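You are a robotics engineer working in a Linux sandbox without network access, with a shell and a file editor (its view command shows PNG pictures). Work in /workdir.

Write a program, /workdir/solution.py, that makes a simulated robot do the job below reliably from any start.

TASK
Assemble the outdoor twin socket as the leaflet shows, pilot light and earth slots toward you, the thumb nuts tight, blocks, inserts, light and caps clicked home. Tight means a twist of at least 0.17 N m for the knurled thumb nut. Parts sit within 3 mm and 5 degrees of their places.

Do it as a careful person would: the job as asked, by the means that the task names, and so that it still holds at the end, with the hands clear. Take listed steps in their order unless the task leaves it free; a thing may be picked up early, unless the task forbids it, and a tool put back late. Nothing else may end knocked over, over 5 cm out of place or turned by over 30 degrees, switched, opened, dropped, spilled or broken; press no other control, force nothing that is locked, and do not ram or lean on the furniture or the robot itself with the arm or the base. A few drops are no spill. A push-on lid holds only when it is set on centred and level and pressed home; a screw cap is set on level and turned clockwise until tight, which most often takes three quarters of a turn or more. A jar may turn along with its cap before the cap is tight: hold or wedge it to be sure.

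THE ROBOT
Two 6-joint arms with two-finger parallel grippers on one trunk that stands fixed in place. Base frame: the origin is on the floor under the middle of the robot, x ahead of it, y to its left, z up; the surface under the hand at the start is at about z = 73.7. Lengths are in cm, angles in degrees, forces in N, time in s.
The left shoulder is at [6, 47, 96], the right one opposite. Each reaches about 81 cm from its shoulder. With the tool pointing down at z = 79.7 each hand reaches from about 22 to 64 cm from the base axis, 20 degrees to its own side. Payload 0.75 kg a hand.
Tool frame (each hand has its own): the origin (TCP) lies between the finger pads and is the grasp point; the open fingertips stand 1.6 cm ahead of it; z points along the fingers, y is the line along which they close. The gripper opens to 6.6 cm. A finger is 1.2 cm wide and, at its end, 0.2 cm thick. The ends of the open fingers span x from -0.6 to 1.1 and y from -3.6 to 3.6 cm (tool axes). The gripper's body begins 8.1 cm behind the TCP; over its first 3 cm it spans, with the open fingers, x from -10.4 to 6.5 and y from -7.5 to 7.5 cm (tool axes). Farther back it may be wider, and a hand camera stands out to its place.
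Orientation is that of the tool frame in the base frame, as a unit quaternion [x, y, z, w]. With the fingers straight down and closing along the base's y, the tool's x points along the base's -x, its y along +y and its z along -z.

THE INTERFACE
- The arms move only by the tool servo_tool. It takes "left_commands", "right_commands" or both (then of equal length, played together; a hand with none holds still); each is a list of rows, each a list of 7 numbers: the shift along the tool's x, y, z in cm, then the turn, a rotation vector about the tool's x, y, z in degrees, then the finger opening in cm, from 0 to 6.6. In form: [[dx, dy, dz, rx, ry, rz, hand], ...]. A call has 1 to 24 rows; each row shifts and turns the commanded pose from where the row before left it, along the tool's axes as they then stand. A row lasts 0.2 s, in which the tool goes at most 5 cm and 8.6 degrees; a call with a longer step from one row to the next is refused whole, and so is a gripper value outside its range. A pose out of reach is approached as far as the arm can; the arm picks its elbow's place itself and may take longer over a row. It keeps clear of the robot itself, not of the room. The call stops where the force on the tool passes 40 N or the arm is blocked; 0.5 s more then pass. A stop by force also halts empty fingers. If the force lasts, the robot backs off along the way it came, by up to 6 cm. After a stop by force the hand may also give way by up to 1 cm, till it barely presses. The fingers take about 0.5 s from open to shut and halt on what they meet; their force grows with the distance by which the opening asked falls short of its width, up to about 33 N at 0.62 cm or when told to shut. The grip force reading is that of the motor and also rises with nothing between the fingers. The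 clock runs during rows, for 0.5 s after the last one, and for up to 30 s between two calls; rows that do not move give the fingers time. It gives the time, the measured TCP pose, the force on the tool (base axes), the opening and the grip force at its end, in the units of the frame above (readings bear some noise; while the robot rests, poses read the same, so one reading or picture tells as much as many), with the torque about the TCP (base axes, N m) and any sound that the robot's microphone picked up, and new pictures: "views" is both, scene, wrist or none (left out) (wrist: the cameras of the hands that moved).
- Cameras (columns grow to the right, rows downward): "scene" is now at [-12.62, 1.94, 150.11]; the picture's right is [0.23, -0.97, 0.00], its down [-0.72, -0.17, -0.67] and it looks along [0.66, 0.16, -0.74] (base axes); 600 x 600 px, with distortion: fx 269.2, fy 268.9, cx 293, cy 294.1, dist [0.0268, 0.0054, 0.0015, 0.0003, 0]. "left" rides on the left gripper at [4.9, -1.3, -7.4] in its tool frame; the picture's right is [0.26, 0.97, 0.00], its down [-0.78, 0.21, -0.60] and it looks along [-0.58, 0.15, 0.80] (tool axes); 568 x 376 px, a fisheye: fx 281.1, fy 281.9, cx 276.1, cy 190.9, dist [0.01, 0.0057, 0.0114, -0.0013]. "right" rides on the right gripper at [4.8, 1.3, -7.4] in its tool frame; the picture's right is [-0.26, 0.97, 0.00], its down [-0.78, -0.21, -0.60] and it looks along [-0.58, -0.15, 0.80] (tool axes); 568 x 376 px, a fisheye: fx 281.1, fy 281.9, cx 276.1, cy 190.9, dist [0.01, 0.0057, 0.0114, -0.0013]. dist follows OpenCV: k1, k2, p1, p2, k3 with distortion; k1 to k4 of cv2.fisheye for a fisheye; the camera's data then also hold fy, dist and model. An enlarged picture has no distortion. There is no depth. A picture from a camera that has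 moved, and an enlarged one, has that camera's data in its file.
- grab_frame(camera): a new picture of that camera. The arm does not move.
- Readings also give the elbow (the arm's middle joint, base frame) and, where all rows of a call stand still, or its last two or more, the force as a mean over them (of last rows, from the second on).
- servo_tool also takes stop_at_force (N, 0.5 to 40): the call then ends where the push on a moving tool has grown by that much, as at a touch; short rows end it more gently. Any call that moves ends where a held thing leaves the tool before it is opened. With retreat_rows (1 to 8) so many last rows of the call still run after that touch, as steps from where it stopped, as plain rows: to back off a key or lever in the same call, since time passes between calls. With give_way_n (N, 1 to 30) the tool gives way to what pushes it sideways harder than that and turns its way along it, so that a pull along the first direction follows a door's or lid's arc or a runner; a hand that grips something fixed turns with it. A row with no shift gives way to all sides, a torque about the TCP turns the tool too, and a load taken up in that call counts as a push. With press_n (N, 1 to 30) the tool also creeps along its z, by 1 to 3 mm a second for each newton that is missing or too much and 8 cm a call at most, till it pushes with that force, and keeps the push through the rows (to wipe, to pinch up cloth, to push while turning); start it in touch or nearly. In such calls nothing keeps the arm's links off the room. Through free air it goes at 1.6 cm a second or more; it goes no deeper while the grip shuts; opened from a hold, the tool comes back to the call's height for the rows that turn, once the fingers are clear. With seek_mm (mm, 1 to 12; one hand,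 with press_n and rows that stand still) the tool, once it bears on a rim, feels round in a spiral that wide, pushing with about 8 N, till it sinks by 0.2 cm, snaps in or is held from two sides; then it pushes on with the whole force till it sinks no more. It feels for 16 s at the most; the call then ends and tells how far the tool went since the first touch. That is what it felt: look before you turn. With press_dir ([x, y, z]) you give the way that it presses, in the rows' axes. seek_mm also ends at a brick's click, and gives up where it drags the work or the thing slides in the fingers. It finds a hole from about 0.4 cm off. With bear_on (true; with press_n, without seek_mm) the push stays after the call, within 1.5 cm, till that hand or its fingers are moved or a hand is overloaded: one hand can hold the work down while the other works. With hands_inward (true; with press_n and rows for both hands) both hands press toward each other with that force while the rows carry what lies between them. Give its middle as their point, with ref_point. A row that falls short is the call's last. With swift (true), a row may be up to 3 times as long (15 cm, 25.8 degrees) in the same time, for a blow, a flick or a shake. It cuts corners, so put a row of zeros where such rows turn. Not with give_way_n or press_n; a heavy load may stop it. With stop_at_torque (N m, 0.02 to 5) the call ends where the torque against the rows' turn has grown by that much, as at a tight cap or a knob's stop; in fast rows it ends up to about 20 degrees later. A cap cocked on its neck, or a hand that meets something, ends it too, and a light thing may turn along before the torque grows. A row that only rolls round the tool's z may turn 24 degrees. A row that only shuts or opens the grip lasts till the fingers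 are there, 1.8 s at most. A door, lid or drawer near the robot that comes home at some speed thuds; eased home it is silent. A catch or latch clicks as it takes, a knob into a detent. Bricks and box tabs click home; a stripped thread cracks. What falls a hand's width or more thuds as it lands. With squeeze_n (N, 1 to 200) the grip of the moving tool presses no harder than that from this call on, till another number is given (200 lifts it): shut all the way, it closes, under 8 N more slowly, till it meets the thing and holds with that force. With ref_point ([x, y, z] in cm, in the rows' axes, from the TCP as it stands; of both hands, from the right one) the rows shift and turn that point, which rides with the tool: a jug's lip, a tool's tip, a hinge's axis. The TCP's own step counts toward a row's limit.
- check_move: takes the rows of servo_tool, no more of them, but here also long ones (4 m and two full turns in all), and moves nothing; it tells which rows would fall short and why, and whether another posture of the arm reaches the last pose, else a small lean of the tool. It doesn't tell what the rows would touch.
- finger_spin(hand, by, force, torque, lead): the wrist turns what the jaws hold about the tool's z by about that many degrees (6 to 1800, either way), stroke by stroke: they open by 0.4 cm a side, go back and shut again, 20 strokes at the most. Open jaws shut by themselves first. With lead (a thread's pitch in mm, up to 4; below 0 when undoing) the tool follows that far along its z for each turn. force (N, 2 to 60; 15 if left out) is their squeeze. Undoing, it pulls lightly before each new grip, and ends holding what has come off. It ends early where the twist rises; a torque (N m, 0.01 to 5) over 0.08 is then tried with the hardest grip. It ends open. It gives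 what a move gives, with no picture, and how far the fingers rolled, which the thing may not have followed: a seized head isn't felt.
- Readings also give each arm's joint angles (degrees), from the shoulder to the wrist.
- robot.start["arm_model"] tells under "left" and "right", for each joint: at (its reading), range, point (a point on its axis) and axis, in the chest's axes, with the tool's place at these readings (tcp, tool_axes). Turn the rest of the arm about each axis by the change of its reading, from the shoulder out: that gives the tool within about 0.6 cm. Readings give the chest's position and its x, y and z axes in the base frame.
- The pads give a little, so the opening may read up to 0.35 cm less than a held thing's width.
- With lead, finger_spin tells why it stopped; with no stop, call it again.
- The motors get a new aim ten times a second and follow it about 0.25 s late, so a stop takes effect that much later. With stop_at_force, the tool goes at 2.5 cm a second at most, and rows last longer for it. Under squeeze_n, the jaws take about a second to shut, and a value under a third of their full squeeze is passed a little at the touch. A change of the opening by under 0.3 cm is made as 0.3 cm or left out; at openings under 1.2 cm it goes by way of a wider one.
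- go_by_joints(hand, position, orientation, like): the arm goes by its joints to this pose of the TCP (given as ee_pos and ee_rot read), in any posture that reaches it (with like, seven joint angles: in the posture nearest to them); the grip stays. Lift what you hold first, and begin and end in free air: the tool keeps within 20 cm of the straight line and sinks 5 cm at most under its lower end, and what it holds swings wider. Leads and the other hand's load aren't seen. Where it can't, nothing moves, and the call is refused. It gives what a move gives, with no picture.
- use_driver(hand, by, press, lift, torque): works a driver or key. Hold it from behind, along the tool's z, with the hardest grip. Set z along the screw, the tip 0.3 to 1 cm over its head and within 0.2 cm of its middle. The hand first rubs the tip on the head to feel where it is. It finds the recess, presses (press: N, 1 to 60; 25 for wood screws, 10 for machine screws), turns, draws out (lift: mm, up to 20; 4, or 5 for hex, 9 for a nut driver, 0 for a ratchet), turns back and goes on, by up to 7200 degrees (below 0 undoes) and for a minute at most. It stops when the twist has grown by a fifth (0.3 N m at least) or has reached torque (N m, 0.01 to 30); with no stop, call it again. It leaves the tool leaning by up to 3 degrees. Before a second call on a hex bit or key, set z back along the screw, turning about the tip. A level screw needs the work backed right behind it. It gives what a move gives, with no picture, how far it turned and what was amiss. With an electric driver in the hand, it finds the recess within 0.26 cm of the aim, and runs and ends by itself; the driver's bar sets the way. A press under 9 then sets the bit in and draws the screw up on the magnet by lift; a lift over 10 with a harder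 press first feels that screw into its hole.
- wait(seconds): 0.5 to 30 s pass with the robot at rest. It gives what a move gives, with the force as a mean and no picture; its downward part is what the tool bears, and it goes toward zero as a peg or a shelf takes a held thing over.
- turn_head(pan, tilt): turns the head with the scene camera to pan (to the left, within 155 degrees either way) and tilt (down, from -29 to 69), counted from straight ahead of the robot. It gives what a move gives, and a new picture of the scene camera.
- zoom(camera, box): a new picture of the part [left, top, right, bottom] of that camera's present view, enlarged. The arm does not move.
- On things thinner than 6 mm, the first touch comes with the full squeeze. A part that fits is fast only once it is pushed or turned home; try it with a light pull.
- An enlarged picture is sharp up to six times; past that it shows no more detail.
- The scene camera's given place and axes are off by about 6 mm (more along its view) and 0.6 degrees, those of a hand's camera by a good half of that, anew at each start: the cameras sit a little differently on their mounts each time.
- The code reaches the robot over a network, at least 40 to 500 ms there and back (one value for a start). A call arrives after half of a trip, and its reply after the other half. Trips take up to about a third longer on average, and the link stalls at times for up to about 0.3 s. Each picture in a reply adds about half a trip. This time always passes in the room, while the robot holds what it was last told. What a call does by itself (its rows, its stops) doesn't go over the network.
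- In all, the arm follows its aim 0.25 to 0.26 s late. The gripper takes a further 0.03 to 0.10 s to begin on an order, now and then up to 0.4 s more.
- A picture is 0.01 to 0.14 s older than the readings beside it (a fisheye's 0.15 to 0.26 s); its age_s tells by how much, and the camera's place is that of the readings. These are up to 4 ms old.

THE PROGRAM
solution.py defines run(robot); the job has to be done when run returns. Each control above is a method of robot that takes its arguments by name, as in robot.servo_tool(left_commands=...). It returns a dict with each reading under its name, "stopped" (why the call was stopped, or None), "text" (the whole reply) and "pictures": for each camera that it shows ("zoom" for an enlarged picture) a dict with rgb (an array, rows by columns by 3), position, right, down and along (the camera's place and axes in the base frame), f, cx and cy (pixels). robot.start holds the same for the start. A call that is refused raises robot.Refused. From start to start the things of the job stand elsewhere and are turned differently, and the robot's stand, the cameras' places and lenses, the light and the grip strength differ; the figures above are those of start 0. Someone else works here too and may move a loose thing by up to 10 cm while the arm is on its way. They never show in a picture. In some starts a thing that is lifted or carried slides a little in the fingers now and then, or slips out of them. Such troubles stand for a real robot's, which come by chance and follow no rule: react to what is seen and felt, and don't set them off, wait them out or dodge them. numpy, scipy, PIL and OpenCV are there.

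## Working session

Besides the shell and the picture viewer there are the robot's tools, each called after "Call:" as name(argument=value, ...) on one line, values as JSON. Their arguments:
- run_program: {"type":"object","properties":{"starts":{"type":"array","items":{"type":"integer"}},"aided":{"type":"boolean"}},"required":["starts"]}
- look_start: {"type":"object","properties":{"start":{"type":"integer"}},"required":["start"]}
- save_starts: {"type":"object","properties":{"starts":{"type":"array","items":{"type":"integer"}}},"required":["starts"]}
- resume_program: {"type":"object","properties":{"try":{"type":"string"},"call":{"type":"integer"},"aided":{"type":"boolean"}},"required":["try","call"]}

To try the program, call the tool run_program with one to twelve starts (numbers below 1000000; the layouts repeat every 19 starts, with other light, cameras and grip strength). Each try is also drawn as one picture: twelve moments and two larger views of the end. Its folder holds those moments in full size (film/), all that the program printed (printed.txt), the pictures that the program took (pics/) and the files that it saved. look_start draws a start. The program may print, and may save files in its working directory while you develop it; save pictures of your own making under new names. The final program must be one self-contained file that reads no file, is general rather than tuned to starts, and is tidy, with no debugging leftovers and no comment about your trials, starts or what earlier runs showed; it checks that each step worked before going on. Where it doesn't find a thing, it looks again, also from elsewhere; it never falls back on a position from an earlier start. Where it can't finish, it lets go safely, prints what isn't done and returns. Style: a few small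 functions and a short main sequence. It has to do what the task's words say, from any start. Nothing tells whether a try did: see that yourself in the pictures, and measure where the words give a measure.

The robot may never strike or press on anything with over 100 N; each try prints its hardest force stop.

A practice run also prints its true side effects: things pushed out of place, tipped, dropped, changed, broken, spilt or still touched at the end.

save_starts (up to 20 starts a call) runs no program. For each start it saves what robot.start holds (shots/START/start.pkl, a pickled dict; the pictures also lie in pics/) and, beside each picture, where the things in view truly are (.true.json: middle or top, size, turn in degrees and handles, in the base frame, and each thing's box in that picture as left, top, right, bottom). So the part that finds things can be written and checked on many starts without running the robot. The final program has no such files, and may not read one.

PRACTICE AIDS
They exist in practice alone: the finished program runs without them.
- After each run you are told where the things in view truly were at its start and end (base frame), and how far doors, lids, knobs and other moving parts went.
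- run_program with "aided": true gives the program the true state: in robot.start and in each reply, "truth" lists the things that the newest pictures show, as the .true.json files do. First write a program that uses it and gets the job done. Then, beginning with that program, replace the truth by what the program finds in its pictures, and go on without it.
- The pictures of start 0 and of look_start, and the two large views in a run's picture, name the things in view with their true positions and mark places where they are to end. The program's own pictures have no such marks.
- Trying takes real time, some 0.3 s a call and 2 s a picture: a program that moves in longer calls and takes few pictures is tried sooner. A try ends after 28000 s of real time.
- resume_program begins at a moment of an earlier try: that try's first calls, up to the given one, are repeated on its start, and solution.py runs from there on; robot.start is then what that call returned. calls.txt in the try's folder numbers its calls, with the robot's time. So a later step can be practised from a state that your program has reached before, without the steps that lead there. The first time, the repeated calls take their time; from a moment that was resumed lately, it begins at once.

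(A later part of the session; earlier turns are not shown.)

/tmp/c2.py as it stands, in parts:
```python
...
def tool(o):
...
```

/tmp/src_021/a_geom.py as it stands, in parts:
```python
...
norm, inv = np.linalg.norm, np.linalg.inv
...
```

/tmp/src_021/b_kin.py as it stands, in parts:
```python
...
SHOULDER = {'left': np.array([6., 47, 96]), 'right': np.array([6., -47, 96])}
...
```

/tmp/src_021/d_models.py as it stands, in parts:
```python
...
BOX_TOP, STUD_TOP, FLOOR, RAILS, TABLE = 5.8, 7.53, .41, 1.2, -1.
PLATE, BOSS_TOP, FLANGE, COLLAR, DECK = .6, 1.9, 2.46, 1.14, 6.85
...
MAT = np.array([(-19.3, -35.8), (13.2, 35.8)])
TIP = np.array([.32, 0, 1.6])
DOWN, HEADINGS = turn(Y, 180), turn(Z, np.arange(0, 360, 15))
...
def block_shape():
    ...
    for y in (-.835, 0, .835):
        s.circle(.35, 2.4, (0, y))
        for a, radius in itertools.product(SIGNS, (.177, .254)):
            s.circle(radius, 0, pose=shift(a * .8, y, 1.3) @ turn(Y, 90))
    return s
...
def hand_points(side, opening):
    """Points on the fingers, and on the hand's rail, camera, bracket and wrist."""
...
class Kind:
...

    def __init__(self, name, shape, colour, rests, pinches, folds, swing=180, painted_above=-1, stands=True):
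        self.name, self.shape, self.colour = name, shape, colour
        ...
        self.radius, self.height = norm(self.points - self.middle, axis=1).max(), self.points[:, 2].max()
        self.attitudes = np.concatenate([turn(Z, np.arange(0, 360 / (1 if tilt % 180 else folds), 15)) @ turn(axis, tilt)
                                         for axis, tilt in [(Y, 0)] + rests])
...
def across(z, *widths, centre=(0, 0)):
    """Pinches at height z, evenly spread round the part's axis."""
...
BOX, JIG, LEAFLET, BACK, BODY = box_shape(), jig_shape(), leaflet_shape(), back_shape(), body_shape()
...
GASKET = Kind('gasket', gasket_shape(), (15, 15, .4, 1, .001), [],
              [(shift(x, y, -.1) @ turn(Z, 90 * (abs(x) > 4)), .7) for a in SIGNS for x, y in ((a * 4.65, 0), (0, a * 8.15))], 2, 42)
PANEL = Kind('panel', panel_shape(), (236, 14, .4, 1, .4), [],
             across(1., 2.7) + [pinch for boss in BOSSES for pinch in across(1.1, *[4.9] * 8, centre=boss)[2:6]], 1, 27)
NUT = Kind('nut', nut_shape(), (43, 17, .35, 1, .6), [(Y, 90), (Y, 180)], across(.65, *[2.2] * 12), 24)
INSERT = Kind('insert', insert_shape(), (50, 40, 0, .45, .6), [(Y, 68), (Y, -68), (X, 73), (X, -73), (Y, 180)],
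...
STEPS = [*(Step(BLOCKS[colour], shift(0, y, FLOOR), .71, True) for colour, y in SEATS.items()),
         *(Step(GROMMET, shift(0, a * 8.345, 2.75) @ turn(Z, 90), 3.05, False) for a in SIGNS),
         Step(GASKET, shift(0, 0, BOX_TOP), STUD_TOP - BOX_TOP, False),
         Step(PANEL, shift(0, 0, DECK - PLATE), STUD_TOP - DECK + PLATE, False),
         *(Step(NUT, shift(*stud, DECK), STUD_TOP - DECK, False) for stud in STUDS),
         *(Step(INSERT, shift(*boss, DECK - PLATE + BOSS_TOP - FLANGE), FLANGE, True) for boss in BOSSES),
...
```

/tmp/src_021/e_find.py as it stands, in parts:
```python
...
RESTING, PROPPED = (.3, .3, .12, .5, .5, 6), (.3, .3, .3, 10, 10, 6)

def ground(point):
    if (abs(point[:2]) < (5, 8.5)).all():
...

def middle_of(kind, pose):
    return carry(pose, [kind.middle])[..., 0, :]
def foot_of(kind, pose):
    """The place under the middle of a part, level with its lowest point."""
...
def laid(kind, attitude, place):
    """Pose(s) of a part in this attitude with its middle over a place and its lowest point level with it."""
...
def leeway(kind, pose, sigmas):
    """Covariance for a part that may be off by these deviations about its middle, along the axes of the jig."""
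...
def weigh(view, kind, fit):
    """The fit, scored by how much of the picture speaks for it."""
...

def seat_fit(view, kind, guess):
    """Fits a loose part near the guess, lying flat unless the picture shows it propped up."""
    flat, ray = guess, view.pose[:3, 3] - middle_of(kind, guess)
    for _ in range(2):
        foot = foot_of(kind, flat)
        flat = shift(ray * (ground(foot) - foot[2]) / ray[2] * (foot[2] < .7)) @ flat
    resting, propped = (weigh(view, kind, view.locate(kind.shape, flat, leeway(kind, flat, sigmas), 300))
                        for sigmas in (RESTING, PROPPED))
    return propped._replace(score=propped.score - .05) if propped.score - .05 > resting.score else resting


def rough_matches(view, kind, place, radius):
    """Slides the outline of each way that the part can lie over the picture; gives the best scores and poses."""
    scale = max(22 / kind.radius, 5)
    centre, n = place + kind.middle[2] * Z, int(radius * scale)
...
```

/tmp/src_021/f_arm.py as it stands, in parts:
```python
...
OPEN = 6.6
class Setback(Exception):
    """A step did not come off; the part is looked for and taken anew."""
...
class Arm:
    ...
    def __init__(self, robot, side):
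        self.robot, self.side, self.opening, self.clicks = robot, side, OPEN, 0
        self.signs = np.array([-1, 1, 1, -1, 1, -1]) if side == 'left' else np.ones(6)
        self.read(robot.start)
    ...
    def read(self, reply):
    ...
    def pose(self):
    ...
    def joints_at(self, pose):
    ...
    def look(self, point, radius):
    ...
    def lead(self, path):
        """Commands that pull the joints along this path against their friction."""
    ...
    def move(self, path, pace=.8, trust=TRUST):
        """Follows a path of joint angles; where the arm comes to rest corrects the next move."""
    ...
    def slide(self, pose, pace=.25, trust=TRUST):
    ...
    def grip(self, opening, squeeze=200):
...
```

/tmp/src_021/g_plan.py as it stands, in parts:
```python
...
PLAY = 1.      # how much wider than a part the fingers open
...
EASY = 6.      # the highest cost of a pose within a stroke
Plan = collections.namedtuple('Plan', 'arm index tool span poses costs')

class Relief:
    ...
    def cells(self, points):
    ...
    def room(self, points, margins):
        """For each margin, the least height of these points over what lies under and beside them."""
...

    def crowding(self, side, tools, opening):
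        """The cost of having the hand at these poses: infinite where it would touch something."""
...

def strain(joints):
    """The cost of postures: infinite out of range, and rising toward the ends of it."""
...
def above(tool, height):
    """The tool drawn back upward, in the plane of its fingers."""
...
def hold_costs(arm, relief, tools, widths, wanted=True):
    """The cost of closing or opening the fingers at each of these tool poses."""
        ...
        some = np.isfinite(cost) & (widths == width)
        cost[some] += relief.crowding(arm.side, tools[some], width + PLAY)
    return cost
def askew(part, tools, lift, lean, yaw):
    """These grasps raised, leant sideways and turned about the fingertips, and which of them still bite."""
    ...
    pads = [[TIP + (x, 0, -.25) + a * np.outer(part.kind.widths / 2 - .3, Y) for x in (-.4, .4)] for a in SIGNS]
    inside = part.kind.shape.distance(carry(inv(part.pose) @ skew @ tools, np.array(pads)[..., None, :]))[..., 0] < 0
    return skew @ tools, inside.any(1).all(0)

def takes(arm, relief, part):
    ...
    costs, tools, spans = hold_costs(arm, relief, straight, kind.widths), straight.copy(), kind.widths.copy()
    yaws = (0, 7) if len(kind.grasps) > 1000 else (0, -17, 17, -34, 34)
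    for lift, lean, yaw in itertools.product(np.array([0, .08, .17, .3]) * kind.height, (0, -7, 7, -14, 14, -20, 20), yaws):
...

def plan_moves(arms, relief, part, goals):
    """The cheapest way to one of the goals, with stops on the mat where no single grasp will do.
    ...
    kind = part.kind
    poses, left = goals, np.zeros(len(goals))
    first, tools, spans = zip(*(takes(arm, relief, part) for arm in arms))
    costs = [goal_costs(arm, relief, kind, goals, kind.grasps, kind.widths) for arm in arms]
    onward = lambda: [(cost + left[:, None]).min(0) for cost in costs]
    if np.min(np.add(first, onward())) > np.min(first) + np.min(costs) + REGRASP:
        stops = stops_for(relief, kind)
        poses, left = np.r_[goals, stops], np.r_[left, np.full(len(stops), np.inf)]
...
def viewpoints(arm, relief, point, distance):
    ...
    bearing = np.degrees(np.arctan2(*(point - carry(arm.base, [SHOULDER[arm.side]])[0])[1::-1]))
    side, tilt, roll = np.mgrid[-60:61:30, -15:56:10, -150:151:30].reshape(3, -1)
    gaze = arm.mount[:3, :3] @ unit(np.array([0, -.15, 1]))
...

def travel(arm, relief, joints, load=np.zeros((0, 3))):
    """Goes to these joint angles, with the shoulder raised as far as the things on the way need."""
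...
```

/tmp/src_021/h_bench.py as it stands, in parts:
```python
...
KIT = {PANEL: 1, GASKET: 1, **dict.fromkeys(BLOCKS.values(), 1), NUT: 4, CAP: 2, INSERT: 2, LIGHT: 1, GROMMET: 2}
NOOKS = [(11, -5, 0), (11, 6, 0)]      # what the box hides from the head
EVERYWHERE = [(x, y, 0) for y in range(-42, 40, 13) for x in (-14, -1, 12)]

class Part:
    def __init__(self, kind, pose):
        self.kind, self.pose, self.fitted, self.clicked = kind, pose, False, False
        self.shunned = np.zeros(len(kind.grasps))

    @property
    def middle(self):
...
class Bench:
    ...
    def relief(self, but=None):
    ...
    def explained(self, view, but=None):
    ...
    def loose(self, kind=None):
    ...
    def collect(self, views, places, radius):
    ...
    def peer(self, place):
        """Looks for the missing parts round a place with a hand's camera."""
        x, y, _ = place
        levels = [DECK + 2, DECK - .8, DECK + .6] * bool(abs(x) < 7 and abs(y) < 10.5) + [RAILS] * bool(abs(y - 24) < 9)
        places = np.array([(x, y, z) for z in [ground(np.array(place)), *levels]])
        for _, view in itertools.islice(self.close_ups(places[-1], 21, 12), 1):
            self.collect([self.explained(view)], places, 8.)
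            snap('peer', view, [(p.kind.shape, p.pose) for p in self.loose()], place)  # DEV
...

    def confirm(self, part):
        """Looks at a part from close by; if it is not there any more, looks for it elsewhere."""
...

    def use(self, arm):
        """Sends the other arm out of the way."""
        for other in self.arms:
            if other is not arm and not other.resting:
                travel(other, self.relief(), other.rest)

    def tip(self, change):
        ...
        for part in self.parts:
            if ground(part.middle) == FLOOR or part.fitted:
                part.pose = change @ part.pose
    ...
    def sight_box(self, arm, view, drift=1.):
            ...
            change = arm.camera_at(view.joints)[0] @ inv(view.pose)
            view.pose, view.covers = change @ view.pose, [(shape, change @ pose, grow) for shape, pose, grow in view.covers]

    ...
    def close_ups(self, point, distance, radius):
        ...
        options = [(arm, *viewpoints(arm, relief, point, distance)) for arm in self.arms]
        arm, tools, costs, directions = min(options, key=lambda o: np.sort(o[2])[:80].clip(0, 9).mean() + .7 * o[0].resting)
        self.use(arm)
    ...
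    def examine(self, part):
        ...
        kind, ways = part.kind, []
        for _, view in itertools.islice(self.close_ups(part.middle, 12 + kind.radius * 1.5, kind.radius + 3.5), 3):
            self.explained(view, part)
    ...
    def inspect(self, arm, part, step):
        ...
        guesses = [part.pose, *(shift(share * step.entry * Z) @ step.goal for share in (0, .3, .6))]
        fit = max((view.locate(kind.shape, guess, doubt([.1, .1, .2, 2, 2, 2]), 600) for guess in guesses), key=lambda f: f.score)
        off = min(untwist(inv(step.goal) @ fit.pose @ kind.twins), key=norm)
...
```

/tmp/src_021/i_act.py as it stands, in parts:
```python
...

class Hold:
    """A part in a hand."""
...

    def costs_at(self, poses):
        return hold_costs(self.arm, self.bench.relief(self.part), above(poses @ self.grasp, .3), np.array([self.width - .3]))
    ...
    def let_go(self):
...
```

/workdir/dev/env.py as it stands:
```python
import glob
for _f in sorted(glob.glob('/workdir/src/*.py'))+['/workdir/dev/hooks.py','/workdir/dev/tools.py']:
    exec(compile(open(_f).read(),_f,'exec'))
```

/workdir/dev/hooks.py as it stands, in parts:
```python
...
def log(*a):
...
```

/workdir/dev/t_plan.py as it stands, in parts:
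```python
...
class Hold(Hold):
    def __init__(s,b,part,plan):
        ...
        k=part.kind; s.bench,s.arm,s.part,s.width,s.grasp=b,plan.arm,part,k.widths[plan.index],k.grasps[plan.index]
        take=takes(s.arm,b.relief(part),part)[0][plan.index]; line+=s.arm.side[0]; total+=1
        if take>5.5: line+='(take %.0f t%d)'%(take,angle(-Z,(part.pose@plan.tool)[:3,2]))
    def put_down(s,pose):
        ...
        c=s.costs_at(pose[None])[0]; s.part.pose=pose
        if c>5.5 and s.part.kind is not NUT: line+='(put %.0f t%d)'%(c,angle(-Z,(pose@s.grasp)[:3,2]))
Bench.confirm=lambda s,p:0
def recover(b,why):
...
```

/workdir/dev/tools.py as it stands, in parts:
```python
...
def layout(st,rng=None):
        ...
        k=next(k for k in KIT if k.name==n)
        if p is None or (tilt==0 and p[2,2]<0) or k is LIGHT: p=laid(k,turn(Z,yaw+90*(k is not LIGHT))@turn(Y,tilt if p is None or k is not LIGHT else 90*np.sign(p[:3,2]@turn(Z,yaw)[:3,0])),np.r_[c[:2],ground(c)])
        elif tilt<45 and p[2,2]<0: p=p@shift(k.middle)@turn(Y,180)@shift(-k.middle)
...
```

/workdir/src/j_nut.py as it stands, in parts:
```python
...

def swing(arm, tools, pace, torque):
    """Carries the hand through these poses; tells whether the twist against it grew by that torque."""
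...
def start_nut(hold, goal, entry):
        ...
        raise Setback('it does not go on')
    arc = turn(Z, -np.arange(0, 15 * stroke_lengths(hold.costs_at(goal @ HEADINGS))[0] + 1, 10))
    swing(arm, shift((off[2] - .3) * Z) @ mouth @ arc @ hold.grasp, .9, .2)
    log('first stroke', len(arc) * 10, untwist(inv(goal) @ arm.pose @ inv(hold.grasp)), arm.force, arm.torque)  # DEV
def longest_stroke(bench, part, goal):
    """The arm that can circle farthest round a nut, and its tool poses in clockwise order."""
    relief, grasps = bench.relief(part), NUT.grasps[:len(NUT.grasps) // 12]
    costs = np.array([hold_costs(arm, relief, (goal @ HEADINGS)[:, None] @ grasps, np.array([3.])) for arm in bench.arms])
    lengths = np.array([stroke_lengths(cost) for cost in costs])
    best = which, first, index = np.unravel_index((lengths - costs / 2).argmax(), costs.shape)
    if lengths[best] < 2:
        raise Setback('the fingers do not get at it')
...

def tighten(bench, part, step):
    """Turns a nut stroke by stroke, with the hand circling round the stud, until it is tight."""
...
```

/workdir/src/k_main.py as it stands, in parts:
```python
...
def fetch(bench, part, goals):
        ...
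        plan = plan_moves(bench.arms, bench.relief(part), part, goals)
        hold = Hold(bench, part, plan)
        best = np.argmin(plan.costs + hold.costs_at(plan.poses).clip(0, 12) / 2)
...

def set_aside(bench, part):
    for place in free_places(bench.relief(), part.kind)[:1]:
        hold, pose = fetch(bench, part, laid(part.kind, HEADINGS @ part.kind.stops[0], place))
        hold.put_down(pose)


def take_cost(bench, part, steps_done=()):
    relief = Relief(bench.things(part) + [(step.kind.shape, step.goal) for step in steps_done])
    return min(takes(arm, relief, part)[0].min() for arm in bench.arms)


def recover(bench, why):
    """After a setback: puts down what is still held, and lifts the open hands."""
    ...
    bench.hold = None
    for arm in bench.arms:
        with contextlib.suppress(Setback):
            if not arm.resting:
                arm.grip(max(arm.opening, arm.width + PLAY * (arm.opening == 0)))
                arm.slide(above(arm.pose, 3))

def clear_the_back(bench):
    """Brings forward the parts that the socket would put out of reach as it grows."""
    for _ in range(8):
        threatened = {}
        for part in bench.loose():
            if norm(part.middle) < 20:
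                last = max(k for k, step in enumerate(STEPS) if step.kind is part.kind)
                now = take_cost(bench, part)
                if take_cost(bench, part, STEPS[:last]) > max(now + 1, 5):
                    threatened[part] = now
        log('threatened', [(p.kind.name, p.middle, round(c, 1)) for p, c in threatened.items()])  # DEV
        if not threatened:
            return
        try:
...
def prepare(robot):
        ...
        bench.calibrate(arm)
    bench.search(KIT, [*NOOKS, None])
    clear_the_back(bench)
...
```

```bash
cd /workdir && dev/lg.sh 021_start42 . '_box' | awk -F'[][ ]' '($2>=120 && $2<=130) || ($2>=250 && $2<=282)' | cut -c1-150; cat > /tmp/t.py <<'E'
exec(open('/workdir/dev/env.py').read())
import re
for run in ('19','40','42','46','51'):
  for l in open(f'runs/021_start{run}/log.txt'):
    m=re.search(r'#(\d+_(held)) ([\d.]+) (?:\d+ )?\[([^]]*)\]',l)
    if not m: continue
    off=np.array(m.group(4).split(),float); v,items=loadsnap(f'runs/021_start{run}/snaps/{m.group(1)}.pkl'); s,p=items[0]; tool=v.covers[0][1]
    if s is not NUT.shape or v.f<500: continue
    grasp=inv(p)@tool@shift(TIP)@twist(off)@shift(-TIP); guess=tool@inv(grasp); line=''
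    for k in (1,.5,.4):
        w=View(dict(rgb=cv2.resize(v.rgb,None,fx=k,fy=k,interpolation=cv2.INTER_AREA),f=v.f*k,cx=(v.centre[0]+.5)*k,cy=(v.centre[1]+.5)*k),v.pose,v.covers)
        play=doubt((.12,.05,.12,1.2,2.5,1.2),grasp@shift(TIP))
        fit,slid=(w.locate(s,guess,k*play,t) for k,t in((1,600),(16,1500))); f=better(fit,[slid],.1)
        line+=' | %.2f r%.2f %s'%(f.match,slid.proof/fit.proof,untwist(shift(-TIP)@inv(tool)@f.pose@grasp@shift(TIP)).round(1)[[0,2,3,4]])
    print(run,m.group(1),'view %d'%angle(p[:3,2],(v.pose-p)[:3,3]),line)
E
python /tmp/t.py | sed -E 's/ +/ /g; s/\[ /[/g; s/ \]/]/g'
```

```text
[124 246] #039_examine red block tilt 90 [-0.1 0.17]
[126 249] found red block [-12.31 -28.79 0.82] tilt 90 score 0.42
[126 249] #040_peer [-14.66 -33.56 0.8]
[126 249] SETBACK it is not where it was
[130 255] #041_examine red block tilt 89 [0.42 0.74 0.24 0.71 0.23 0.62]
[130 255] plan right cost 9.9 take 3.4 w 2.60 tilt 47 skew [-0. -0. 0.] [61. 39. 114. -69. 53. -37.]
[251 446] #070_inspect green block 0.94 186 0.51 [-0.01 0. -0.13 0.32 0.22 -0.72]
[251 446] STEP 2 True
[251 446] CHECKPOINT 3 grommet cpu 69
[256 456] #071_examine grommet tilt 0 [0.37 0.84 0.26 0.58 0.23 0.56]
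[256 456] plan left cost 16.4 take 11.8 w 3.20 tilt 26 skew [4. -0. -39.] [-40. 62. 45. -5. 45. -38.]
[259 464] #072_pick 0.86 192 [-0.02 0.05 0.05 -0.02 -0.39 0.01]
[259 464] settle [0.09 0.63 2.11] [0.52 -3.29 2.46 -0.34 0.54 0.75]
[260 465] settle [-0.02 0.27 -0.15] [0.21 -0.2 0.62 -0.24 -0.09 0.35]
[260 465] settle [0.06 0.77 1.36] [0.61 -2.63 2.48 -0.44 0.5 0.82]
[261 467] settle [0.12 0.02 -0.09] [0.12 0.39 -0.61 -0.14 0.29 0.12]
[262 468] gripped 1.25 of 3.20 force 32.10 off [-0.13 0. -0.11 0. 0.06 -0.]
[262 468] SETBACK it is not in the fingers
[270 480] #073_examine grommet tilt 0 [0.44 0.85 0.34 0.69 0.26 0.6]
[270 480] plan left cost 10.8 take 9.5 w 1.10 tilt 25 skew [13. 0. -5.] [-42. 64. 41. 5. 48. -48.]
[274 490] #074_pick 0.80 174 [-0.08 0.01 -0.01 0.08 0.27 -0.22]
[274 490] settle [0.2 0.35 2.33] [0.19 -2.7 0.94 0.42 1.42 -0.16]
[275 491] settle [0. 0.14 0.19] [0.1 -0.5 0.62 -0.08 -0.1 -0.16]
[275 491] settle [0.04 0.54 1.74] [0.39 -2.9 2.39 -0.28 0.5 0.27]
[276 492] settle [-0.01 0.01 0.03] [-0.03 -0.04 0. 0.12 0.09 0.17]
[277 494] gripped 0.99 of 1.10 force 32.40 off [0. 0. -0.03 0. -0.05 -0.]
[279 495] #075_held 0.68 [0.04 -0.01 -0.07 1.54 0.05 -0.21] w 0.99 
[279 495] place 0 2 1.24 [0. 8.35 2.75 0. 0. 90.] [-45. 38. 87. 24. 44. -66.]
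19 121_held view 5 | 0.65 r1.08 [0. -0.2 0. -1.2] | 0.79 r1.03 [0. -0.1 -0. -0.3] | 0.85 r1.01 [0. -0.1 0.1 -0.]
40 132_held view 43 | 0.64 r1.13 [-0. 0. -0.5 -0.9] | 0.77 r1.02 [0. -0.1 0.1 1.5] | 0.86 r0.96 [0. -0.1 0.3 1.4]
40 155_held view 55 | 0.55 r0.99 [-0. -0. 0.4 0.1] | 0.69 r1.01 [-0. -0.1 0.1 0.8] | 0.74 r1.00 [-0. -0. 0.1 0.9]
40 198_held view 47 | 0.62 r1.03 [-0. 0.1 -0.6 0.] | 0.83 r0.99 [-0. 0.1 -0.3 0.4] | 0.89 r1.00 [-0. 0.1 0. 0.7]
40 249_held view 26 | 0.55 r1.09 [-0. 0. 1.6 -0.4] | 0.73 r1.00 [0. 0. 0.6 -0.1] | 0.78 r1.01 [-0. 0. 0.2 -0.7]
42 117_held view 48 | 0.59 r1.02 [0. -0. 0.3 -0.2] | 0.71 r1.00 [-0. 0. 0.1 -0.] | 0.77 r1.00 [-0. 0.1 -0. -0.]
42 118_held view 48 | 0.59 r1.00 [0. 0. -0.1 0.1] | 0.73 r1.01 [-0. 0.1 -0.3 -0.2] | 0.76 r1.08 [-0. 0.1 -0.1 -0.2]
42 121_held view 20 | 0.50 r1.01 [-0.1 -0. -0.6 -0.5] | 0.66 r1.02 [-0. -0. 0.1 0.2] | 0.78 r1.01 [-0. -0.1 -0.1 -1.8]
42 142_held view 15 | 0.56 r1.04 [0. -0.1 -0.2 -1.6] | 0.74 r1.00 [-0. -0.1 -0.2 -1.6] | 0.82 r1.00 [-0. -0. -0.3 -1.4]
46 027_held view 41 | 0.60 r1.06 [-0.1 0.2 1. -0.6] | 0.79 r1.02 [-0. 0.2 -0.2 1.5] | 0.86 r1.02 [-0. 0.2 -0. 1.4]
46 028_held view 41 | 0.59 r0.98 [-0. 0. 0.1 -0.4] | 0.68 r1.04 [-0. 0. -0.1 -0.] | 0.73 r0.99 [0. 0. 0.1 -0.]
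46 124_held view 9 | 0.56 r0.98 [-0.2 0.2 -0.4 -6.8] | 0.64 r1.02 [0.1 -0.1 0.2 1.2] | 0.78 r0.76 [0.1 -0.1 -0.2 1.2]
46 140_held view 19 | 0.56 r1.20 [0.1 -0.1 -2.9 1.1] | 0.71 r1.01 [0. -0.1 -0.3 1.8] | 0.80 r1.01 [0. -0.1 -0.2 1.9]
46 163_held view 23 | 0.51 r1.02 [0.2 -0.2 -0.1 -5.2] | 0.74 r1.13 [0.1 -0.2 -2.3 -7.] | 0.80 r1.10 [0.1 -0.1 -0.7 -5.4]
51 197_held view 16 | 0.49 r1.04 [-0.1 0. -0.1 0.8] | 0.72 r1.03 [-0. -0. -0.1 1.4] | 0.79 r0.99 [-0. -0. -0.2 0.5]
51 198_held view 16 | 0.59 r1.09 [0. -0. -0.7 -0.1] | 0.77 r1.02 [0.1 -0.1 0.6 0.5] | 0.84 r1.01 [0.1 -0.1 0.7 0.5]
51 201_held view 58 | 0.53 r0.93 [-0. -0. -0.6 1.2] | 0.68 r1.01 [0. -0.1 -0.4 1.6] | 0.73 r1.02 [0. -0.1 -0.3 1.5]
51 209_held view 15 | 0.59 r1.15 [0.1 -0.1 -4.5 1.1] | 0.78 r1.01 [0.1 -0.1 0. 0.4] | 0.83 r1.01 [0.1 -0.1 0. 0.5]
51 238_held view 6 | 0.47 r1.09 [-0. -0.1 -0. 1.6] | 0.65 r1.03 [0. -0.1 0. 0.2] | 0.71 r1.02 [0. -0.1 -0. 0.2]
51 295_held view 17 | 0.56 r0.99 [-0. -0.1 1.3 1.5] | 0.69 r1.01 [-0. -0.1 -0.1 1.2] | 0.76 r1.00 [-0. -0.1 0.2 1.1]
51 296_held view 18 | 0.54 r0.95 [0.1 -0.1 -0.9 0.5] | 0.69 r1.01 [0. -0.1 -0.3 -0.3] | 0.75 r0.99 [-0. -0. -0.2 0.4]
51 307_held view 18 | 0.50 r1.10 [0. -0.1 -0.8 1.5] | 0.63 r1.03 [-0. -0. 0. 0.3] | 0.73 r0.98 [-0. -0. 0. 0.3]
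51 308_held view 17 | 0.53 r1.06 [0. -0. 0.1 -0.3] | 0.72 r0.98 [-0. 0. -0.4 -0.7] | 0.73 r1.00 [-0. 0. -0.3 -1.7]
51 317_held view 17 | 0.59 r0.98 [-0. 0.1 0.1 1.5] | 0.73 r0.98 [-0. 0. -0.1 1.4] | 0.79 r1.00 [-0. 0. 0.1 -0.]
51 318_held view 16 | 0.55 r1.00 [-0. 0. 0.8 -0.1] | 0.71 r1.01 [-0. 0. -0.1 -0.6] | 0.78 r0.99 [-0. 0. -0.1 -1.3]
```

```bash
cd /workdir && python - <<'E'
exec(open('dev/ed.py').read())
f='src/d_models.py'
sub(f,"        s.circle(.35, 2.4, (0, y))\n","        s.circle(.35, 2.4, (0, y))\n        s.circle(.28, 2.4, (0, y))\n")
sub(f,"swing=180, painted_above=-1, stands=True):","swing=180, painted_above=-1, stands=True, field=0):")
sub(f,"        self.attitudes = np","        self.field = field or self.radius + 3      # the radius that a close-up of it takes in\n        self.attitudes = np")
sub(f,"across(.65, *[2.2] * 12), 24)","across(.65, *[2.2] * 12), 24, field=7)")

f='src/e_find.py'
between(f,"def ground(point):","def middle_of",'''def levels(*points):
    """The heights at which a part may rest at these places."""
    heights = set()
    for x, y, _ in points:
        if abs(x) < 5 and abs(y) < 8.5:
            heights |= {FLOOR, DECK, DECK - PLATE + BOSS_TOP}
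        elif (abs((x, y) - MAT.mean(0)) < np.ptp(MAT, axis=0) / 2 + .3).all():
            heights |= {0., RAILS * (abs(y - 24) < 6.3)}
        else:
            heights |= {TABLE}
    return sorted(heights)


''')
between(f,"def seat_fit(","def rough_matches",'''def seat_fit(view, kind, guess):
    """Fits a loose part near the guess, lying flat unless the picture shows it propped up."""
    fit = lambda pose, sigmas: weigh(view, kind, view.locate(kind.shape, pose, leeway(kind, pose, sigmas), 300))
    foot, ray = foot_of(kind, guess), view.pose[:3, 3] - middle_of(kind, guess)
    rises = [z - foot[2] for z in levels(*foot + ring(1, n=4)) if abs(z - foot[2]) < 1.5] or [0]
    resting = max((fit(shift(ray * rise / ray[2]) @ guess, RESTING) for rise in rises),
                  key=lambda way: way.score - .02 * norm(way.pose[:3, 3] - guess[:3, 3]))
    propped = fit(resting.pose, PROPPED)
    if propped.score > resting.score + .05 and propped.proof > 1.1 * resting.proof:
        return propped._replace(score=propped.score - .05)
    return resting


''')

f='src/f_arm.py'
sub(f,"        self.signs = np","        self.tried = []      # tool poses at which the fingers have closed in this step\n        self.signs = np")

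f='src/g_plan.py'
sub(f,"Plan = collections","PLACES = np.array([(x, y, 0.) for x in range(-16, 11) for y in range(-32, 15)])\nPlan = collections")
between(f,"    def crowding(","def strain",'''    def crowding(self, arm, tools, opening):
        """The cost of having the hand at these poses: infinite where it would touch something, and higher if it is blind."""
        fingers, body = hand_points(arm.side, round(min(opening, OPEN), 1))
        cost = (self.room(carry(tools, body), (2, 3, 4)) < (.5, .8, 1.3)) @ (99, 3., 1.)
        free = cost < 99
        cost[free] += (self.room(carry(tools[free], fingers), (1, 2, 3)) < (.05, .12, .12)) @ (99, 2.5, .8)
        cost[free] += 2.5 * (self.room(carry(tools[free], np.linspace(arm.mount[:3, 3], TIP, 15)[:-3]), [2])[:, 0] < 0)
        return np.where(cost < 99, cost, np.inf)


''')
sub(f,"relief.crowding(arm.side, ","relief.crowding(arm, ")
sub(f,"""    inside = part.kind.shape.distance(carry(inv(part.pose) @ skew @ tools, np.array(pads)[..., None, :]))[..., 0] < 0
    return skew @ tools, inside.any(1).all(0)""","""    pads = carry(inv(part.pose) @ shift(.15 * Z) @ skew @ tools, np.array(pads)[..., None, :])[..., 0, :]
    return skew @ tools, (part.kind.shape.distance(pads) < 0).any(1).all(0)""")
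between(f,"    yaws = (0, 7) if","def plan_moves",'''    yaws = (0, 7) if len(kind.grasps) > 1000 else (0, -8, 8, -17, 17, -34, 34)
    for lift, lean, yaw in itertools.product(np.array([0, .08, .17, .3]) * kind.height, (0, -7, 7, -14, 14, -19, 19), yaws):
        extra = 2 + 3 * lift + (lean / 9) ** 2 + abs(yaw) / 15
        if costs.min() > extra + 2.5:
            others, bites = askew(part, straight, lift, lean, yaw)
            span = kind.widths + .6 * (abs(yaw) // 17)
            cost = hold_costs(arm, relief, others, span, bites & ((abs(yaw) < 17) | (kind.widths == kind.widths.min()))) + extra
            gain = np.isfinite(hold_costs(arm, relief, above(others, 1.2), span, cost < costs))
            costs[gain], tools[gain], spans[gain] = cost[gain], others[gain], span[gain]
    return costs + sum(1.5 * (norm(tools - tool, axis=(1, 2)) < 1) for tool in arm.tried), tools, spans


def stroke_lengths(arm, tools, costs):
    """For tool poses all round a nut: how many easy ones follow each of them clockwise before the wrist's stop."""
    roll = arm.joints_at(tools)[..., 5]
    easy = (costs < EASY) & (abs(roll - np.roll(roll, -1, 0)) < 90)
    return np.cumprod([np.roll(easy, k, 0) for k in range(1, len(costs))], 0).sum(0)


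def goal_costs(arm, relief, kind, goals):
    """The cost of each grasp at each goal: the shoulder needs room to press, and a nut room to be turned."""
    tools = goals[:, None] @ kind.grasps
    costs = hold_costs(arm, relief, tools, kind.widths)
    if kind is NUT and goals[0, 2, 3] > BOX_TOP:
        return costs + 50 / (stroke_lengths(arm, tools, costs) + 1)
    return costs + .7 * (arm.joints_at(tools)[..., 1] - 61).clip(0)


def reaches(arms):
    """How far each place on the mat is from each shoulder."""
    return np.array([norm((PLACES - carry(arm.base, [SHOULDER[arm.side]]))[:, :2], axis=1) for arm in arms])


def free_poses(relief, kind, attitudes, penalties):
    """The part in these attitudes at bare places on the mat: the best place for each row of penalties."""
    space = cv2.distanceTransform((abs(relief.maps[0]) < .1).astype(np.uint8), cv2.DIST_L2, 5) * relief.CELL
    worth, poses = np.minimum(space[relief.cells(PLACES)] - kind.radius, 3.), []
    for penalty in penalties:
        if worth.max() > .3:
            place = PLACES[np.argmax(worth - penalty - 99 * (worth <= .3))]
            worth[norm(PLACES - place, axis=1) < 5] = 0
            poses.append(laid(kind, attitudes, place))
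    return np.reshape(poses, (-1, 4, 4))


def stops_for(arms, relief, kind):
    """Poses in which a part can be put down to be taken anew, by the other arm or by the same."""
    left, right = awkward = abs(reaches(arms) - 45) / 4
    return free_poses(relief, kind, kind.stops, [*[awkward.max(0)] * 3, left / 2, right / 2, right / 2])


''')
sub(f,"poses, left = goals, np.zeros(len(goals))","poses, left = goals, norm((goals - part.pose)[:, :3, 3], axis=1) / 8")
sub(f,"goal_costs(arm, relief, kind, goals, kind.grasps, kind.widths)","goal_costs(arm, relief, kind, goals)")
sub(f,"stops = stops_for(relief, kind)","stops = stops_for(arms, relief, kind)")
between(f,"    side, tilt, roll = np.mgrid","def travel",'''    side, tilt, roll, farther = np.mgrid[-60:61:30, -15:56:10, -150:151:30, :3].reshape(4, -1)
    gaze = arm.mount[:3, :3] @ unit(np.array([0, -.15, 1]))
    tools = (shift(point) @ turn(Z, bearing + side) @ turn(Y, -tilt) @ turn(Z, roll - side) @ DOWN
             @ shift(-arm.mount[:3, 3]) @ twist(np.outer(distance + 5 * farther, [*-gaze, 0, 0, 0])))
    directions = tools[:, :3, :3] @ gaze
    clear = relief.room(carry(tools, np.vstack(hand_points(arm.side, OPEN))), [4])[:, 0] > 2
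    hidden = relief.room(point - directions[:, None] * np.arange(2, 12)[:, None], [3])[:, 0] < 0
    costs = strain(arm.joints_at(tools)) + 30 * (directions[:, 2] + .84) ** 2 + 6 * hidden + 3.5 * farther
    return tools, np.where(clear, costs, np.inf), directions


''')

f='src/h_bench.py'
sub(f,"        self.shunned = np.zeros(len(kind.grasps))\n","")
sub(f,"EVERYWHERE = [(x, y, 0) for y in range(-42, 40, 13) for x in (-14, -1, 12)]","EVERYWHERE = [None, *NOOKS, *((x, y, 0) for y in (-16, -29, -42, -3, 10, 23, 36) for x in (-14, -1, 12))]")
between(f,"        x, y, _ = place\n","            self.collect([self.explained(view)], places","""        places = np.array([(*place[:2], z) for z in levels(*place + ring(3, n=4))])
        for _, view in itertools.islice(self.close_ups(places[-1], 21, 12), 1):
""")
between(f,"    def confirm(self","    def use(",'''    def take_stock(self):
        """Finds all small parts that are still loose anew, since someone may have moved them."""
        self.use(None)
        self.parts = [part for part in self.parts if part.fitted or part.kind in (PANEL, GASKET)]
        self.search(KIT, EVERYWHERE)

    def lose(self, part):
        """Looks for a part that is not where it should be, first round that place."""
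        self.parts.remove(part)
        self.search([part.kind], [part.middle])
        self.refuted.append(part)
        self.search([part.kind], EVERYWHERE)

    def confirm(self, part):
        if not self.examine(part):
            self.lose(part)
            raise Setback('it is not where it was')

    def nearest(self, kind, goal):
        if not self.loose(kind):
            self.refuted.clear()
            self.search([kind], EVERYWHERE)
        return min(self.loose(kind), key=lambda part: norm(part.middle - goal[:3, 3]), default=None)

''')
sub(f,"if ground(part.middle) == FLOOR or","if FLOOR in levels(part.middle) or")
sub(f,"""            view.pose, view.covers = change""","""            for other in self.arms:
                if fit is shoved and other is not arm:
                    other.base = change @ other.base
            view.pose, view.covers = change""")
sub(f,"np.sort(o[2])[:80].clip(0, 9).mean()","np.sort(o[2])[:60].clip(0, 20).mean()")
sub(f,"12 + kind.radius * 1.5, kind.radius + 3.5), 3)","12 + kind.radius * 1.5, kind.field), 3)")
sub(f,"fit = max((view.locate(kind.shape, guess, doubt([.1, .1, .2, 2, 2, 2]), 600) for guess in guesses), key=lambda f: f.score)",
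      "fit = max((view.locate(kind.shape, guess, doubt([.1, .1, .2, 2, 2, 2]), 600) for guess in guesses), key=lambda f: f.proof)")

f='src/i_act.py'
between(f,"class Hold:","    def costs_at",'''def reach_for(bench, part, plan):
    """Brings the open fingers round a part, with a last look at it on the way."""
    arm, kind = plan.arm, part.kind
    arm.tried.append(part.pose @ plan.tool)
    bench.use(arm)
    arm.opening = min(plan.span + PLAY, OPEN)
    travel(arm, bench.relief(), arm.joints_at(above(part.pose @ plan.tool, 3.5)))
    view = bench.explained(arm.look(part.middle, kind.field), part)
    fit = view.locate(kind.shape, part.pose, leeway(kind, part.pose, (.35, .35, .2, .5, .5, 3)), 600)
    snap('pick', view, [(kind.shape, fit.pose)], fit.match, fit.count, untwist(inv(part.pose) @ fit.pose))  # DEV
    if fit.count > 30:
        if fit.match < .45:
            raise Setback('it is not where it was')
        part.pose = fit.pose
    settle(arm, above(part.pose @ plan.tool, 1.6), TIP, (.3, .3, .6))
    settle(arm, part.pose @ plan.tool, TIP, (.25, .25, .2))


class Hold:
    """A part in a hand, from the moment that the fingers close on it."""

    def __init__(self, bench, part, plan):
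        arm, straight = plan.arm, part.kind.grasps[plan.index]
        self.bench, self.arm, self.part, self.origin, self.width = bench, arm, part, part.pose, part.kind.widths[plan.index]
        off = untwist(shift(-TIP) @ inv(part.pose @ straight) @ arm.pose @ shift(TIP)) * (1, 0, 1, 0, 1, 0)
        self.first_grasp = self.grasp = straight @ shift(TIP) @ twist(off) @ shift(-TIP)
        bench.hold = self
        arm.grip(0)
        log('gripped', arm.width, 'of', self.width, 'force', arm.reply[arm.side + '_grip_force'], 'off', off)  # DEV
        if self.has_it():
            arm.slide(above(part.pose @ plan.tool, 2.5))
        self.check()

    def has_it(self):
        return abs(self.arm.width - self.width + .1) < min(.5, .4 * self.width)

    def check(self, at_box=False):
        """Makes sure that the part is in the fingers, and sees how it sits there."""
        arm, kind = self.arm, self.part.kind
        if not self.has_it():
            raise Setback('it is not in the fingers')
        view = arm.look(middle_of(kind, arm.pose @ inv(self.grasp)), max(kind.field - .5, 6.5 * at_box))
        tool, play = view.covers[0][1], doubt((.12, .05, .12, 1.2, 2.5, 1.2), self.grasp @ shift(TIP))
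        view.covers[1:] = [(BOX, self.bench.box, .15)]
        fit, slid = (view.locate(kind.shape, tool @ inv(self.grasp), k * play, tries) for k, tries in ((1, 600), (16, 1500)))
        fit = better(fit, [slid], .12)
        snap('held', view, [(kind.shape, fit.pose)], fit.match, untwist(shift(-TIP) @ inv(tool) @ fit.pose @ self.grasp @ shift(TIP)), 'n', fit.count, 'w', arm.width, 'SLID' * (fit is slid))  # DEV
        if len(view.visible(kind.shape, tool @ inv(self.grasp))[0]) > 35:
            if fit.match < .35:
                raise Setback('it has slipped')
            self.grasp = inv(fit.pose) @ tool
        if at_box:
            view.covers[1:] = [(kind.shape, tool @ inv(self.grasp), .1)]
            self.bench.sight_box(arm, view)
        self.part.pose = arm.pose @ inv(self.grasp)

''')

f='src/j_nut.py'
sub(f,"""    arc = turn(Z, -np.arange(0, 15 * stroke_lengths(hold.costs_at(goal @ HEADINGS))[0] + 1, 10))
""","""    length = stroke_lengths(arm, goal @ HEADINGS @ hold.grasp, hold.costs_at(goal @ HEADINGS))[0]
    arc = turn(Z, -np.arange(0, 15 * length + 1, 10))
""")
between(f,"    relief, grasps = bench.relief(part), NUT","    best = which","""    relief, grasps = bench.relief(part), NUT.grasps[:len(NUT.grasps) // 12]
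    tools = (goal @ HEADINGS)[:, None] @ grasps
    costs = np.array([hold_costs(arm, relief, tools, np.array([3.])) for arm in bench.arms])
    lengths = np.array([stroke_lengths(arm, tools, cost) for arm, cost in zip(bench.arms, costs)])
""")
between(f,"def tighten(",None,'''def wring(arm, tools):
    """Turns a seated nut on in small steps until the fingers slip; gives the greatest twist that was felt."""
    twists = []
    for tool in tools:
        arm.play(arm.lead([arm.joints_at(tool)]), .5)
        twists.append(arm.torque[2])
    log('  wring', np.array(twists), arm.width)  # DEV
    return max(twists)


def tighten(bench, part, step):
    """Turns a nut stroke by stroke, with the hand circling round the stud, until it is tight."""
    arm, arc = longest_stroke(bench, part, step.goal)
    log('arc', arm.side, len(arc) * 15 - 15, 'tilt', angle(arc[0][:3, 2], -Z), arm.joints_at(arc[[0, -1]]).round().ravel())  # DEV
    bench.use(arm)
    arm.opening, seated = 4., False
    travel(arm, bench.relief(), arm.joints_at(above(arc[0], 2.5)))
    for _ in range(4 + 200 // (len(arc) - 1)):
        off = bench.inspect(arm, part, step)
        log('  truth', tlog('nut'))  # DEV
        if off is None:
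            raise Setback('it is not on its stud')
        tools = above(arc, max(off[2], 0))
        settle(arm, tools[0], TIP, (.3, .3, .25))
        arm.grip(0)
        tight = seated and wring(arm, tools[1:6]) > TIGHT and off[2] < .3
        seated = not seated and (swing(arm, above(tools[1:], -.05), 1.3, .13) or arm.torque[2] > .17)
        log('  stroke', seated, tight, untwist(inv(step.goal) @ arm.pose @ inv(tools[0]) @ step.goal), arm.force, arm.torque, arm.width)  # DEV
        back = above(tools[norm(tools - arm.pose, axis=(1, 2)).argmin()::-1], .8)
        arm.grip(4.)
        if tight:
            return arm.slide(above(back[0], 2.5))
        arm.move(arm.joints_at(np.r_[back, tools[:1]]), 1.3)
    raise Setback('it does not get tight')
''')
sub(f,"def swing(","TIGHT = .22      # N m: the twist that is asked for, and the wrist's own friction\n\n\ndef swing(")

f='src/k_main.py'
sub(f,"        hold = Hold(bench, part, plan)","        reach_for(bench, part, plan)\n        hold = Hold(bench, part, plan)")
between(f,"def set_aside(","def take_cost",'''def set_aside(bench, part):
    """Moves a part to a near place where one arm gets at it well, off the patch that both arms share."""
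    far = reaches(bench.arms)
    penalties = (far - 59).clip(0) / 2 + norm(PLACES - part.middle, axis=1) / 8 + 2 * (far.max(0) < 62)
    goals = free_poses(bench.relief(), part.kind, HEADINGS @ part.kind.stops[0], [*penalties] * 2)
    if not len(goals):
        raise Setback('there is no room for it')
    hold, pose = fetch(bench, part, goals)
    hold.put_down(pose)


''')
between(f,"def recover(","def clear_the_back",'''def get_rid_of(bench, hold):
    """Puts down what is still in the fingers; tells whether it is known where the part is."""
    part, arm = hold.part, hold.arm
    if hold.has_it():
        with contextlib.suppress(Setback):
            arm.slide(shift(3 * Z) @ arm.pose)
        poses = np.r_[[hold.origin], stops_for(bench.arms, bench.relief(part), part.kind)]
        with contextlib.suppress(Setback):
            hold.put_down(poses[hold.costs_at(poses).argmin()])
            return True
    with contextlib.suppress(Setback):
        hold.let_go()
    return False


def recover(bench, why):
    """After a setback: frees and lifts the hands, and finds what they have lost."""
    log('SETBACK', why)  # DEV
    hold, bench.hold = bench.hold, None
    lost = hold and not get_rid_of(bench, hold)
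    for arm in bench.arms:
        with contextlib.suppress(Setback):
            if not arm.resting:
                arm.grip(max(arm.opening, arm.width + PLAY * (arm.opening == 0)))
                arm.slide(above(arm.pose, 3))
    with contextlib.suppress(Setback):
        if lost:
            bench.lose(hold.part)


''')
sub(f,'''    """Brings forward the parts that the socket would put out of reach as it grows."""
''','''    """Brings forward the parts that are hard to get at, or will be as the socket grows."""
''')
sub(f,"if norm(part.middle) < 20:","if norm(part.middle) < 20 and part.middle[0] > 0:")
sub(f,"""                now = take_cost(bench, part)
                if take_cost(bench, part, STEPS[:last]) > max(now + 1, 5):
                    threatened[part] = now
""","""                if take_cost(bench, part, STEPS[:last]) > 5:
                    threatened[part] = take_cost(bench, part)
""")
sub(f,"        if not threatened:\n","        if np.isinf(min(threatened.values(), default=np.inf)):\n")
sub(f,"""    for _ in range(8):
        step = listed""","""    for arm in bench.arms:
        arm.tried.clear()
    for _ in range(10):
        step = listed""")
sub(f,"bench.search(KIT, [*NOOKS, None])","bench.search(KIT, EVERYWHERE[1:])")

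f='dev/t_plan.py'
sub(f,"Bench.confirm=","reach_for=lambda *a:0\nBench.confirm=")
sub(f,"        if c>5.5 and","        if line.count(':')==1: line+='%s%s>%s'%(s.part.kind.name[:3],s.at,pose[:2,3].round())\n        if c>5.5 and")
sub(f,"        take=takes","        s.at=part.middle[:2].round(); take=takes")
sub('dev/tools.py',"ground(c)","levels(c)[0]")
E
grep -n "ground(" src/*.py dev/tools.py; (python dev/t_plan.py 0 0 1 2 3 4 5 6 7 8 9 > /tmp/a.txt 2>&1 & python dev/t_plan.py 0 10 11 12 13 14 15 16 17 18 > /tmp/b.txt 2>&1; wait); cat /tmp/a.txt /tmp/b.txt | sed -E 's/ +/ /g; s/\[ /[/g; s/\. / /g; s/\.\]/]/g'
```

```text
0 26 30s clear: bl:rrl re:rl gr:l gr:l gr:lrl ga:l pa:l nu:l nu:l nu:rl nu:rl in:l in:ll li:r(take 7 t0)l ca:l ca:rl
1 24 29s clear:rins[10 -9]>[4 -16] bl:rrl re:rl gr:ll gr:rl gr:r ga:l pa:l nu:l nu:r nu:rl nu:r in:r in:r li:rr ca:l ca:r
2 20 27s clear: bl:rr re:r(put 6 t57)l(put 6 t12) gr:l(put 7 t42) gr:rl gr:r ga:l pa:l nu:l nu:r nu:l nu:r in:r in:r li:rr ca:r ca:r
3 24 32s clear:l(take 7 t30)gro[10 1]>[5 12] bl:rrl re:rl gr:l gr:l gr:r ga:l pa:l nu:l nu:r nu:rl nu:r in:rr in:rl li:rr ca:l ca:r
4 26 33s clear:l(take 11 t30)gro[9 -4]>[-11 2] bl:rl re:rl gr:rll gr:l gr:r ga:l pa:l nu:rl nu:r nu:rl nu:r in:ll in:rl li:r ca:l ca:rl
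5 28 31s clear:lins[9 1]>[7 12] bl:rrl re:rll gr:rl gr:rl gr:rrr ga:l pa:l nu:rl nu:r nu:rl nu:rr in:r in:l li:r(take 6 t42) ca:r ca:r
6 23 28s clear: bl:rr re:rrl gr:rrl gr:ll gr:r ga:l pa:l nu:l nu:r nu:rl nu:r in:r in:r li:r(take 9 t48) ca:l ca:r
7 25 34s clear:l(take 6 t36)ins[13 -0]>[6 12] bl:rl re:rl gr:l gr:l gr:r ga:l pa:l nu:rl nu:r nu:rl nu:r in:ll in:rl li:rr ca:l ca:rl
8 26 35s clear:lnut[11 7]>[4 12]l(take 14 t37)cap[11 -4]>[-12 4] bl:rll re:rrl gr:rl gr:rl gr:r ga:l pa:l nu:l nu:r nu:l nu:r in:rr in:rl li:r ca:l ca:r
9 24 28s clear: bl:rl re:rrl gr:rrl gr:l gr:r ga:l pa:l nu:l nu:r nu:rl nu:r in:r in:rl li:rr ca:l ca:r
10 25 28s clear:lins[12 -5]>[-3 -17] bl:rrl re:rl gr:rrl gr:l gr:r ga:l pa:l nu:l nu:r nu:rl nu:r in:rl in:rl li:r ca:l ca:l
11 26 28s clear: bl:rrl re:rl gr:rrl gr:ll gr:r ga:l pa:l nu:rl nu:r nu:rl nu:r in:r in:rl li:r ca:l ca:rl
12 25 34s clear:lnut[12 4]>[4 12]l(take 6 t36)ins[11 -3]>[-11 -2] bl:rrl re:rl gr:l gr:rl gr:rr ga:l pa:l nu:l nu:r nu:rl nu:r in:l in:r li:r(take 8 t16)r ca:l ca:r
13 24 35s clear:l(take 11 t27)nut[11 3]>[6 12]r(take 13 t44)ins[13 -3]>[5 -17] bl:rl re:rll gr:r(take 6 t54)l gr:rl gr:r ga:l pa:l nu:l nu:r nu:rl nu:r in:r in:r li:r(take 9 t49) ca:r ca:r
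14 26 35s clear:l(take 9 t30)cap[13 4]>[-13 9] bl:rrl re:rl gr:rrl gr:l gr:rr ga:l pa:l nu:l nu:r nu:rl nu:r in:rr in:rl li:r ca:l ca:r
15 24 32s clear: bl:rr re:rr gr:rr gr:rl gr:r ga:l pa:l nu:rl nu:r nu:rl nu:r in:r in:rl li:rr ca:r ca:r
16 27 36s clear:lins[10 2]>[7 12]r(take 10 t28)cap[10 -8]>[5 -17] bl:rrl re:rl gr:rrl gr:l gr:r ga:l pa:l nu:rl nu:r nu:rl nu:r in:l in:rl li:rr ca:r ca:l
17 24 34s clear:lins[11 3]>[7 12] bl:rl re:rrl gr:l gr:rl gr:r ga:l pa:l nu:rl nu:r nu:rl nu:r in:l in:r li:rr ca:r ca:r
18 26 31s clear:r(take 7 t39)gro[12 -7]>[5 -20] bl:rrl re:rl gr:rll gr:rl gr:r ga:l pa:l nu:l nu:r nu:rl nu:r in:r in:rl li:rr ca:l ca:l
```

```bash
cd /workdir && cat > dev/e14.py <<'E'
def run(robot):
    robot, bench = resumed(robot)
    try:
        if bench is None: bench = prepare(robot); bench.step = 0
        while bench.step < STOP:
            checkpoint(bench, '%d %s' % (bench.step, STEPS[bench.step].kind.name))
            ok = carry_out(bench, STEPS[bench.step]); log('STEP', bench.step, ok)
            if not ok: break
            bench.step += 1
        bench.use(None)
    except Exception: log(traceback.format_exc())
E
cat > dev/build.sh <<'E'
#!/bin/bash
# build.sh STOP  -> dev build
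cd /workdir; (cat src/*.py dev/hooks.py; echo "STOP = ${1:-16}"; cat ${2:-dev/e14.py}) > solution.py; python -c "exec(open('/workdir/solution.py').read())"
E
chmod +x dev/build.sh; dev/build.sh 5
```

```text
(no output)
```

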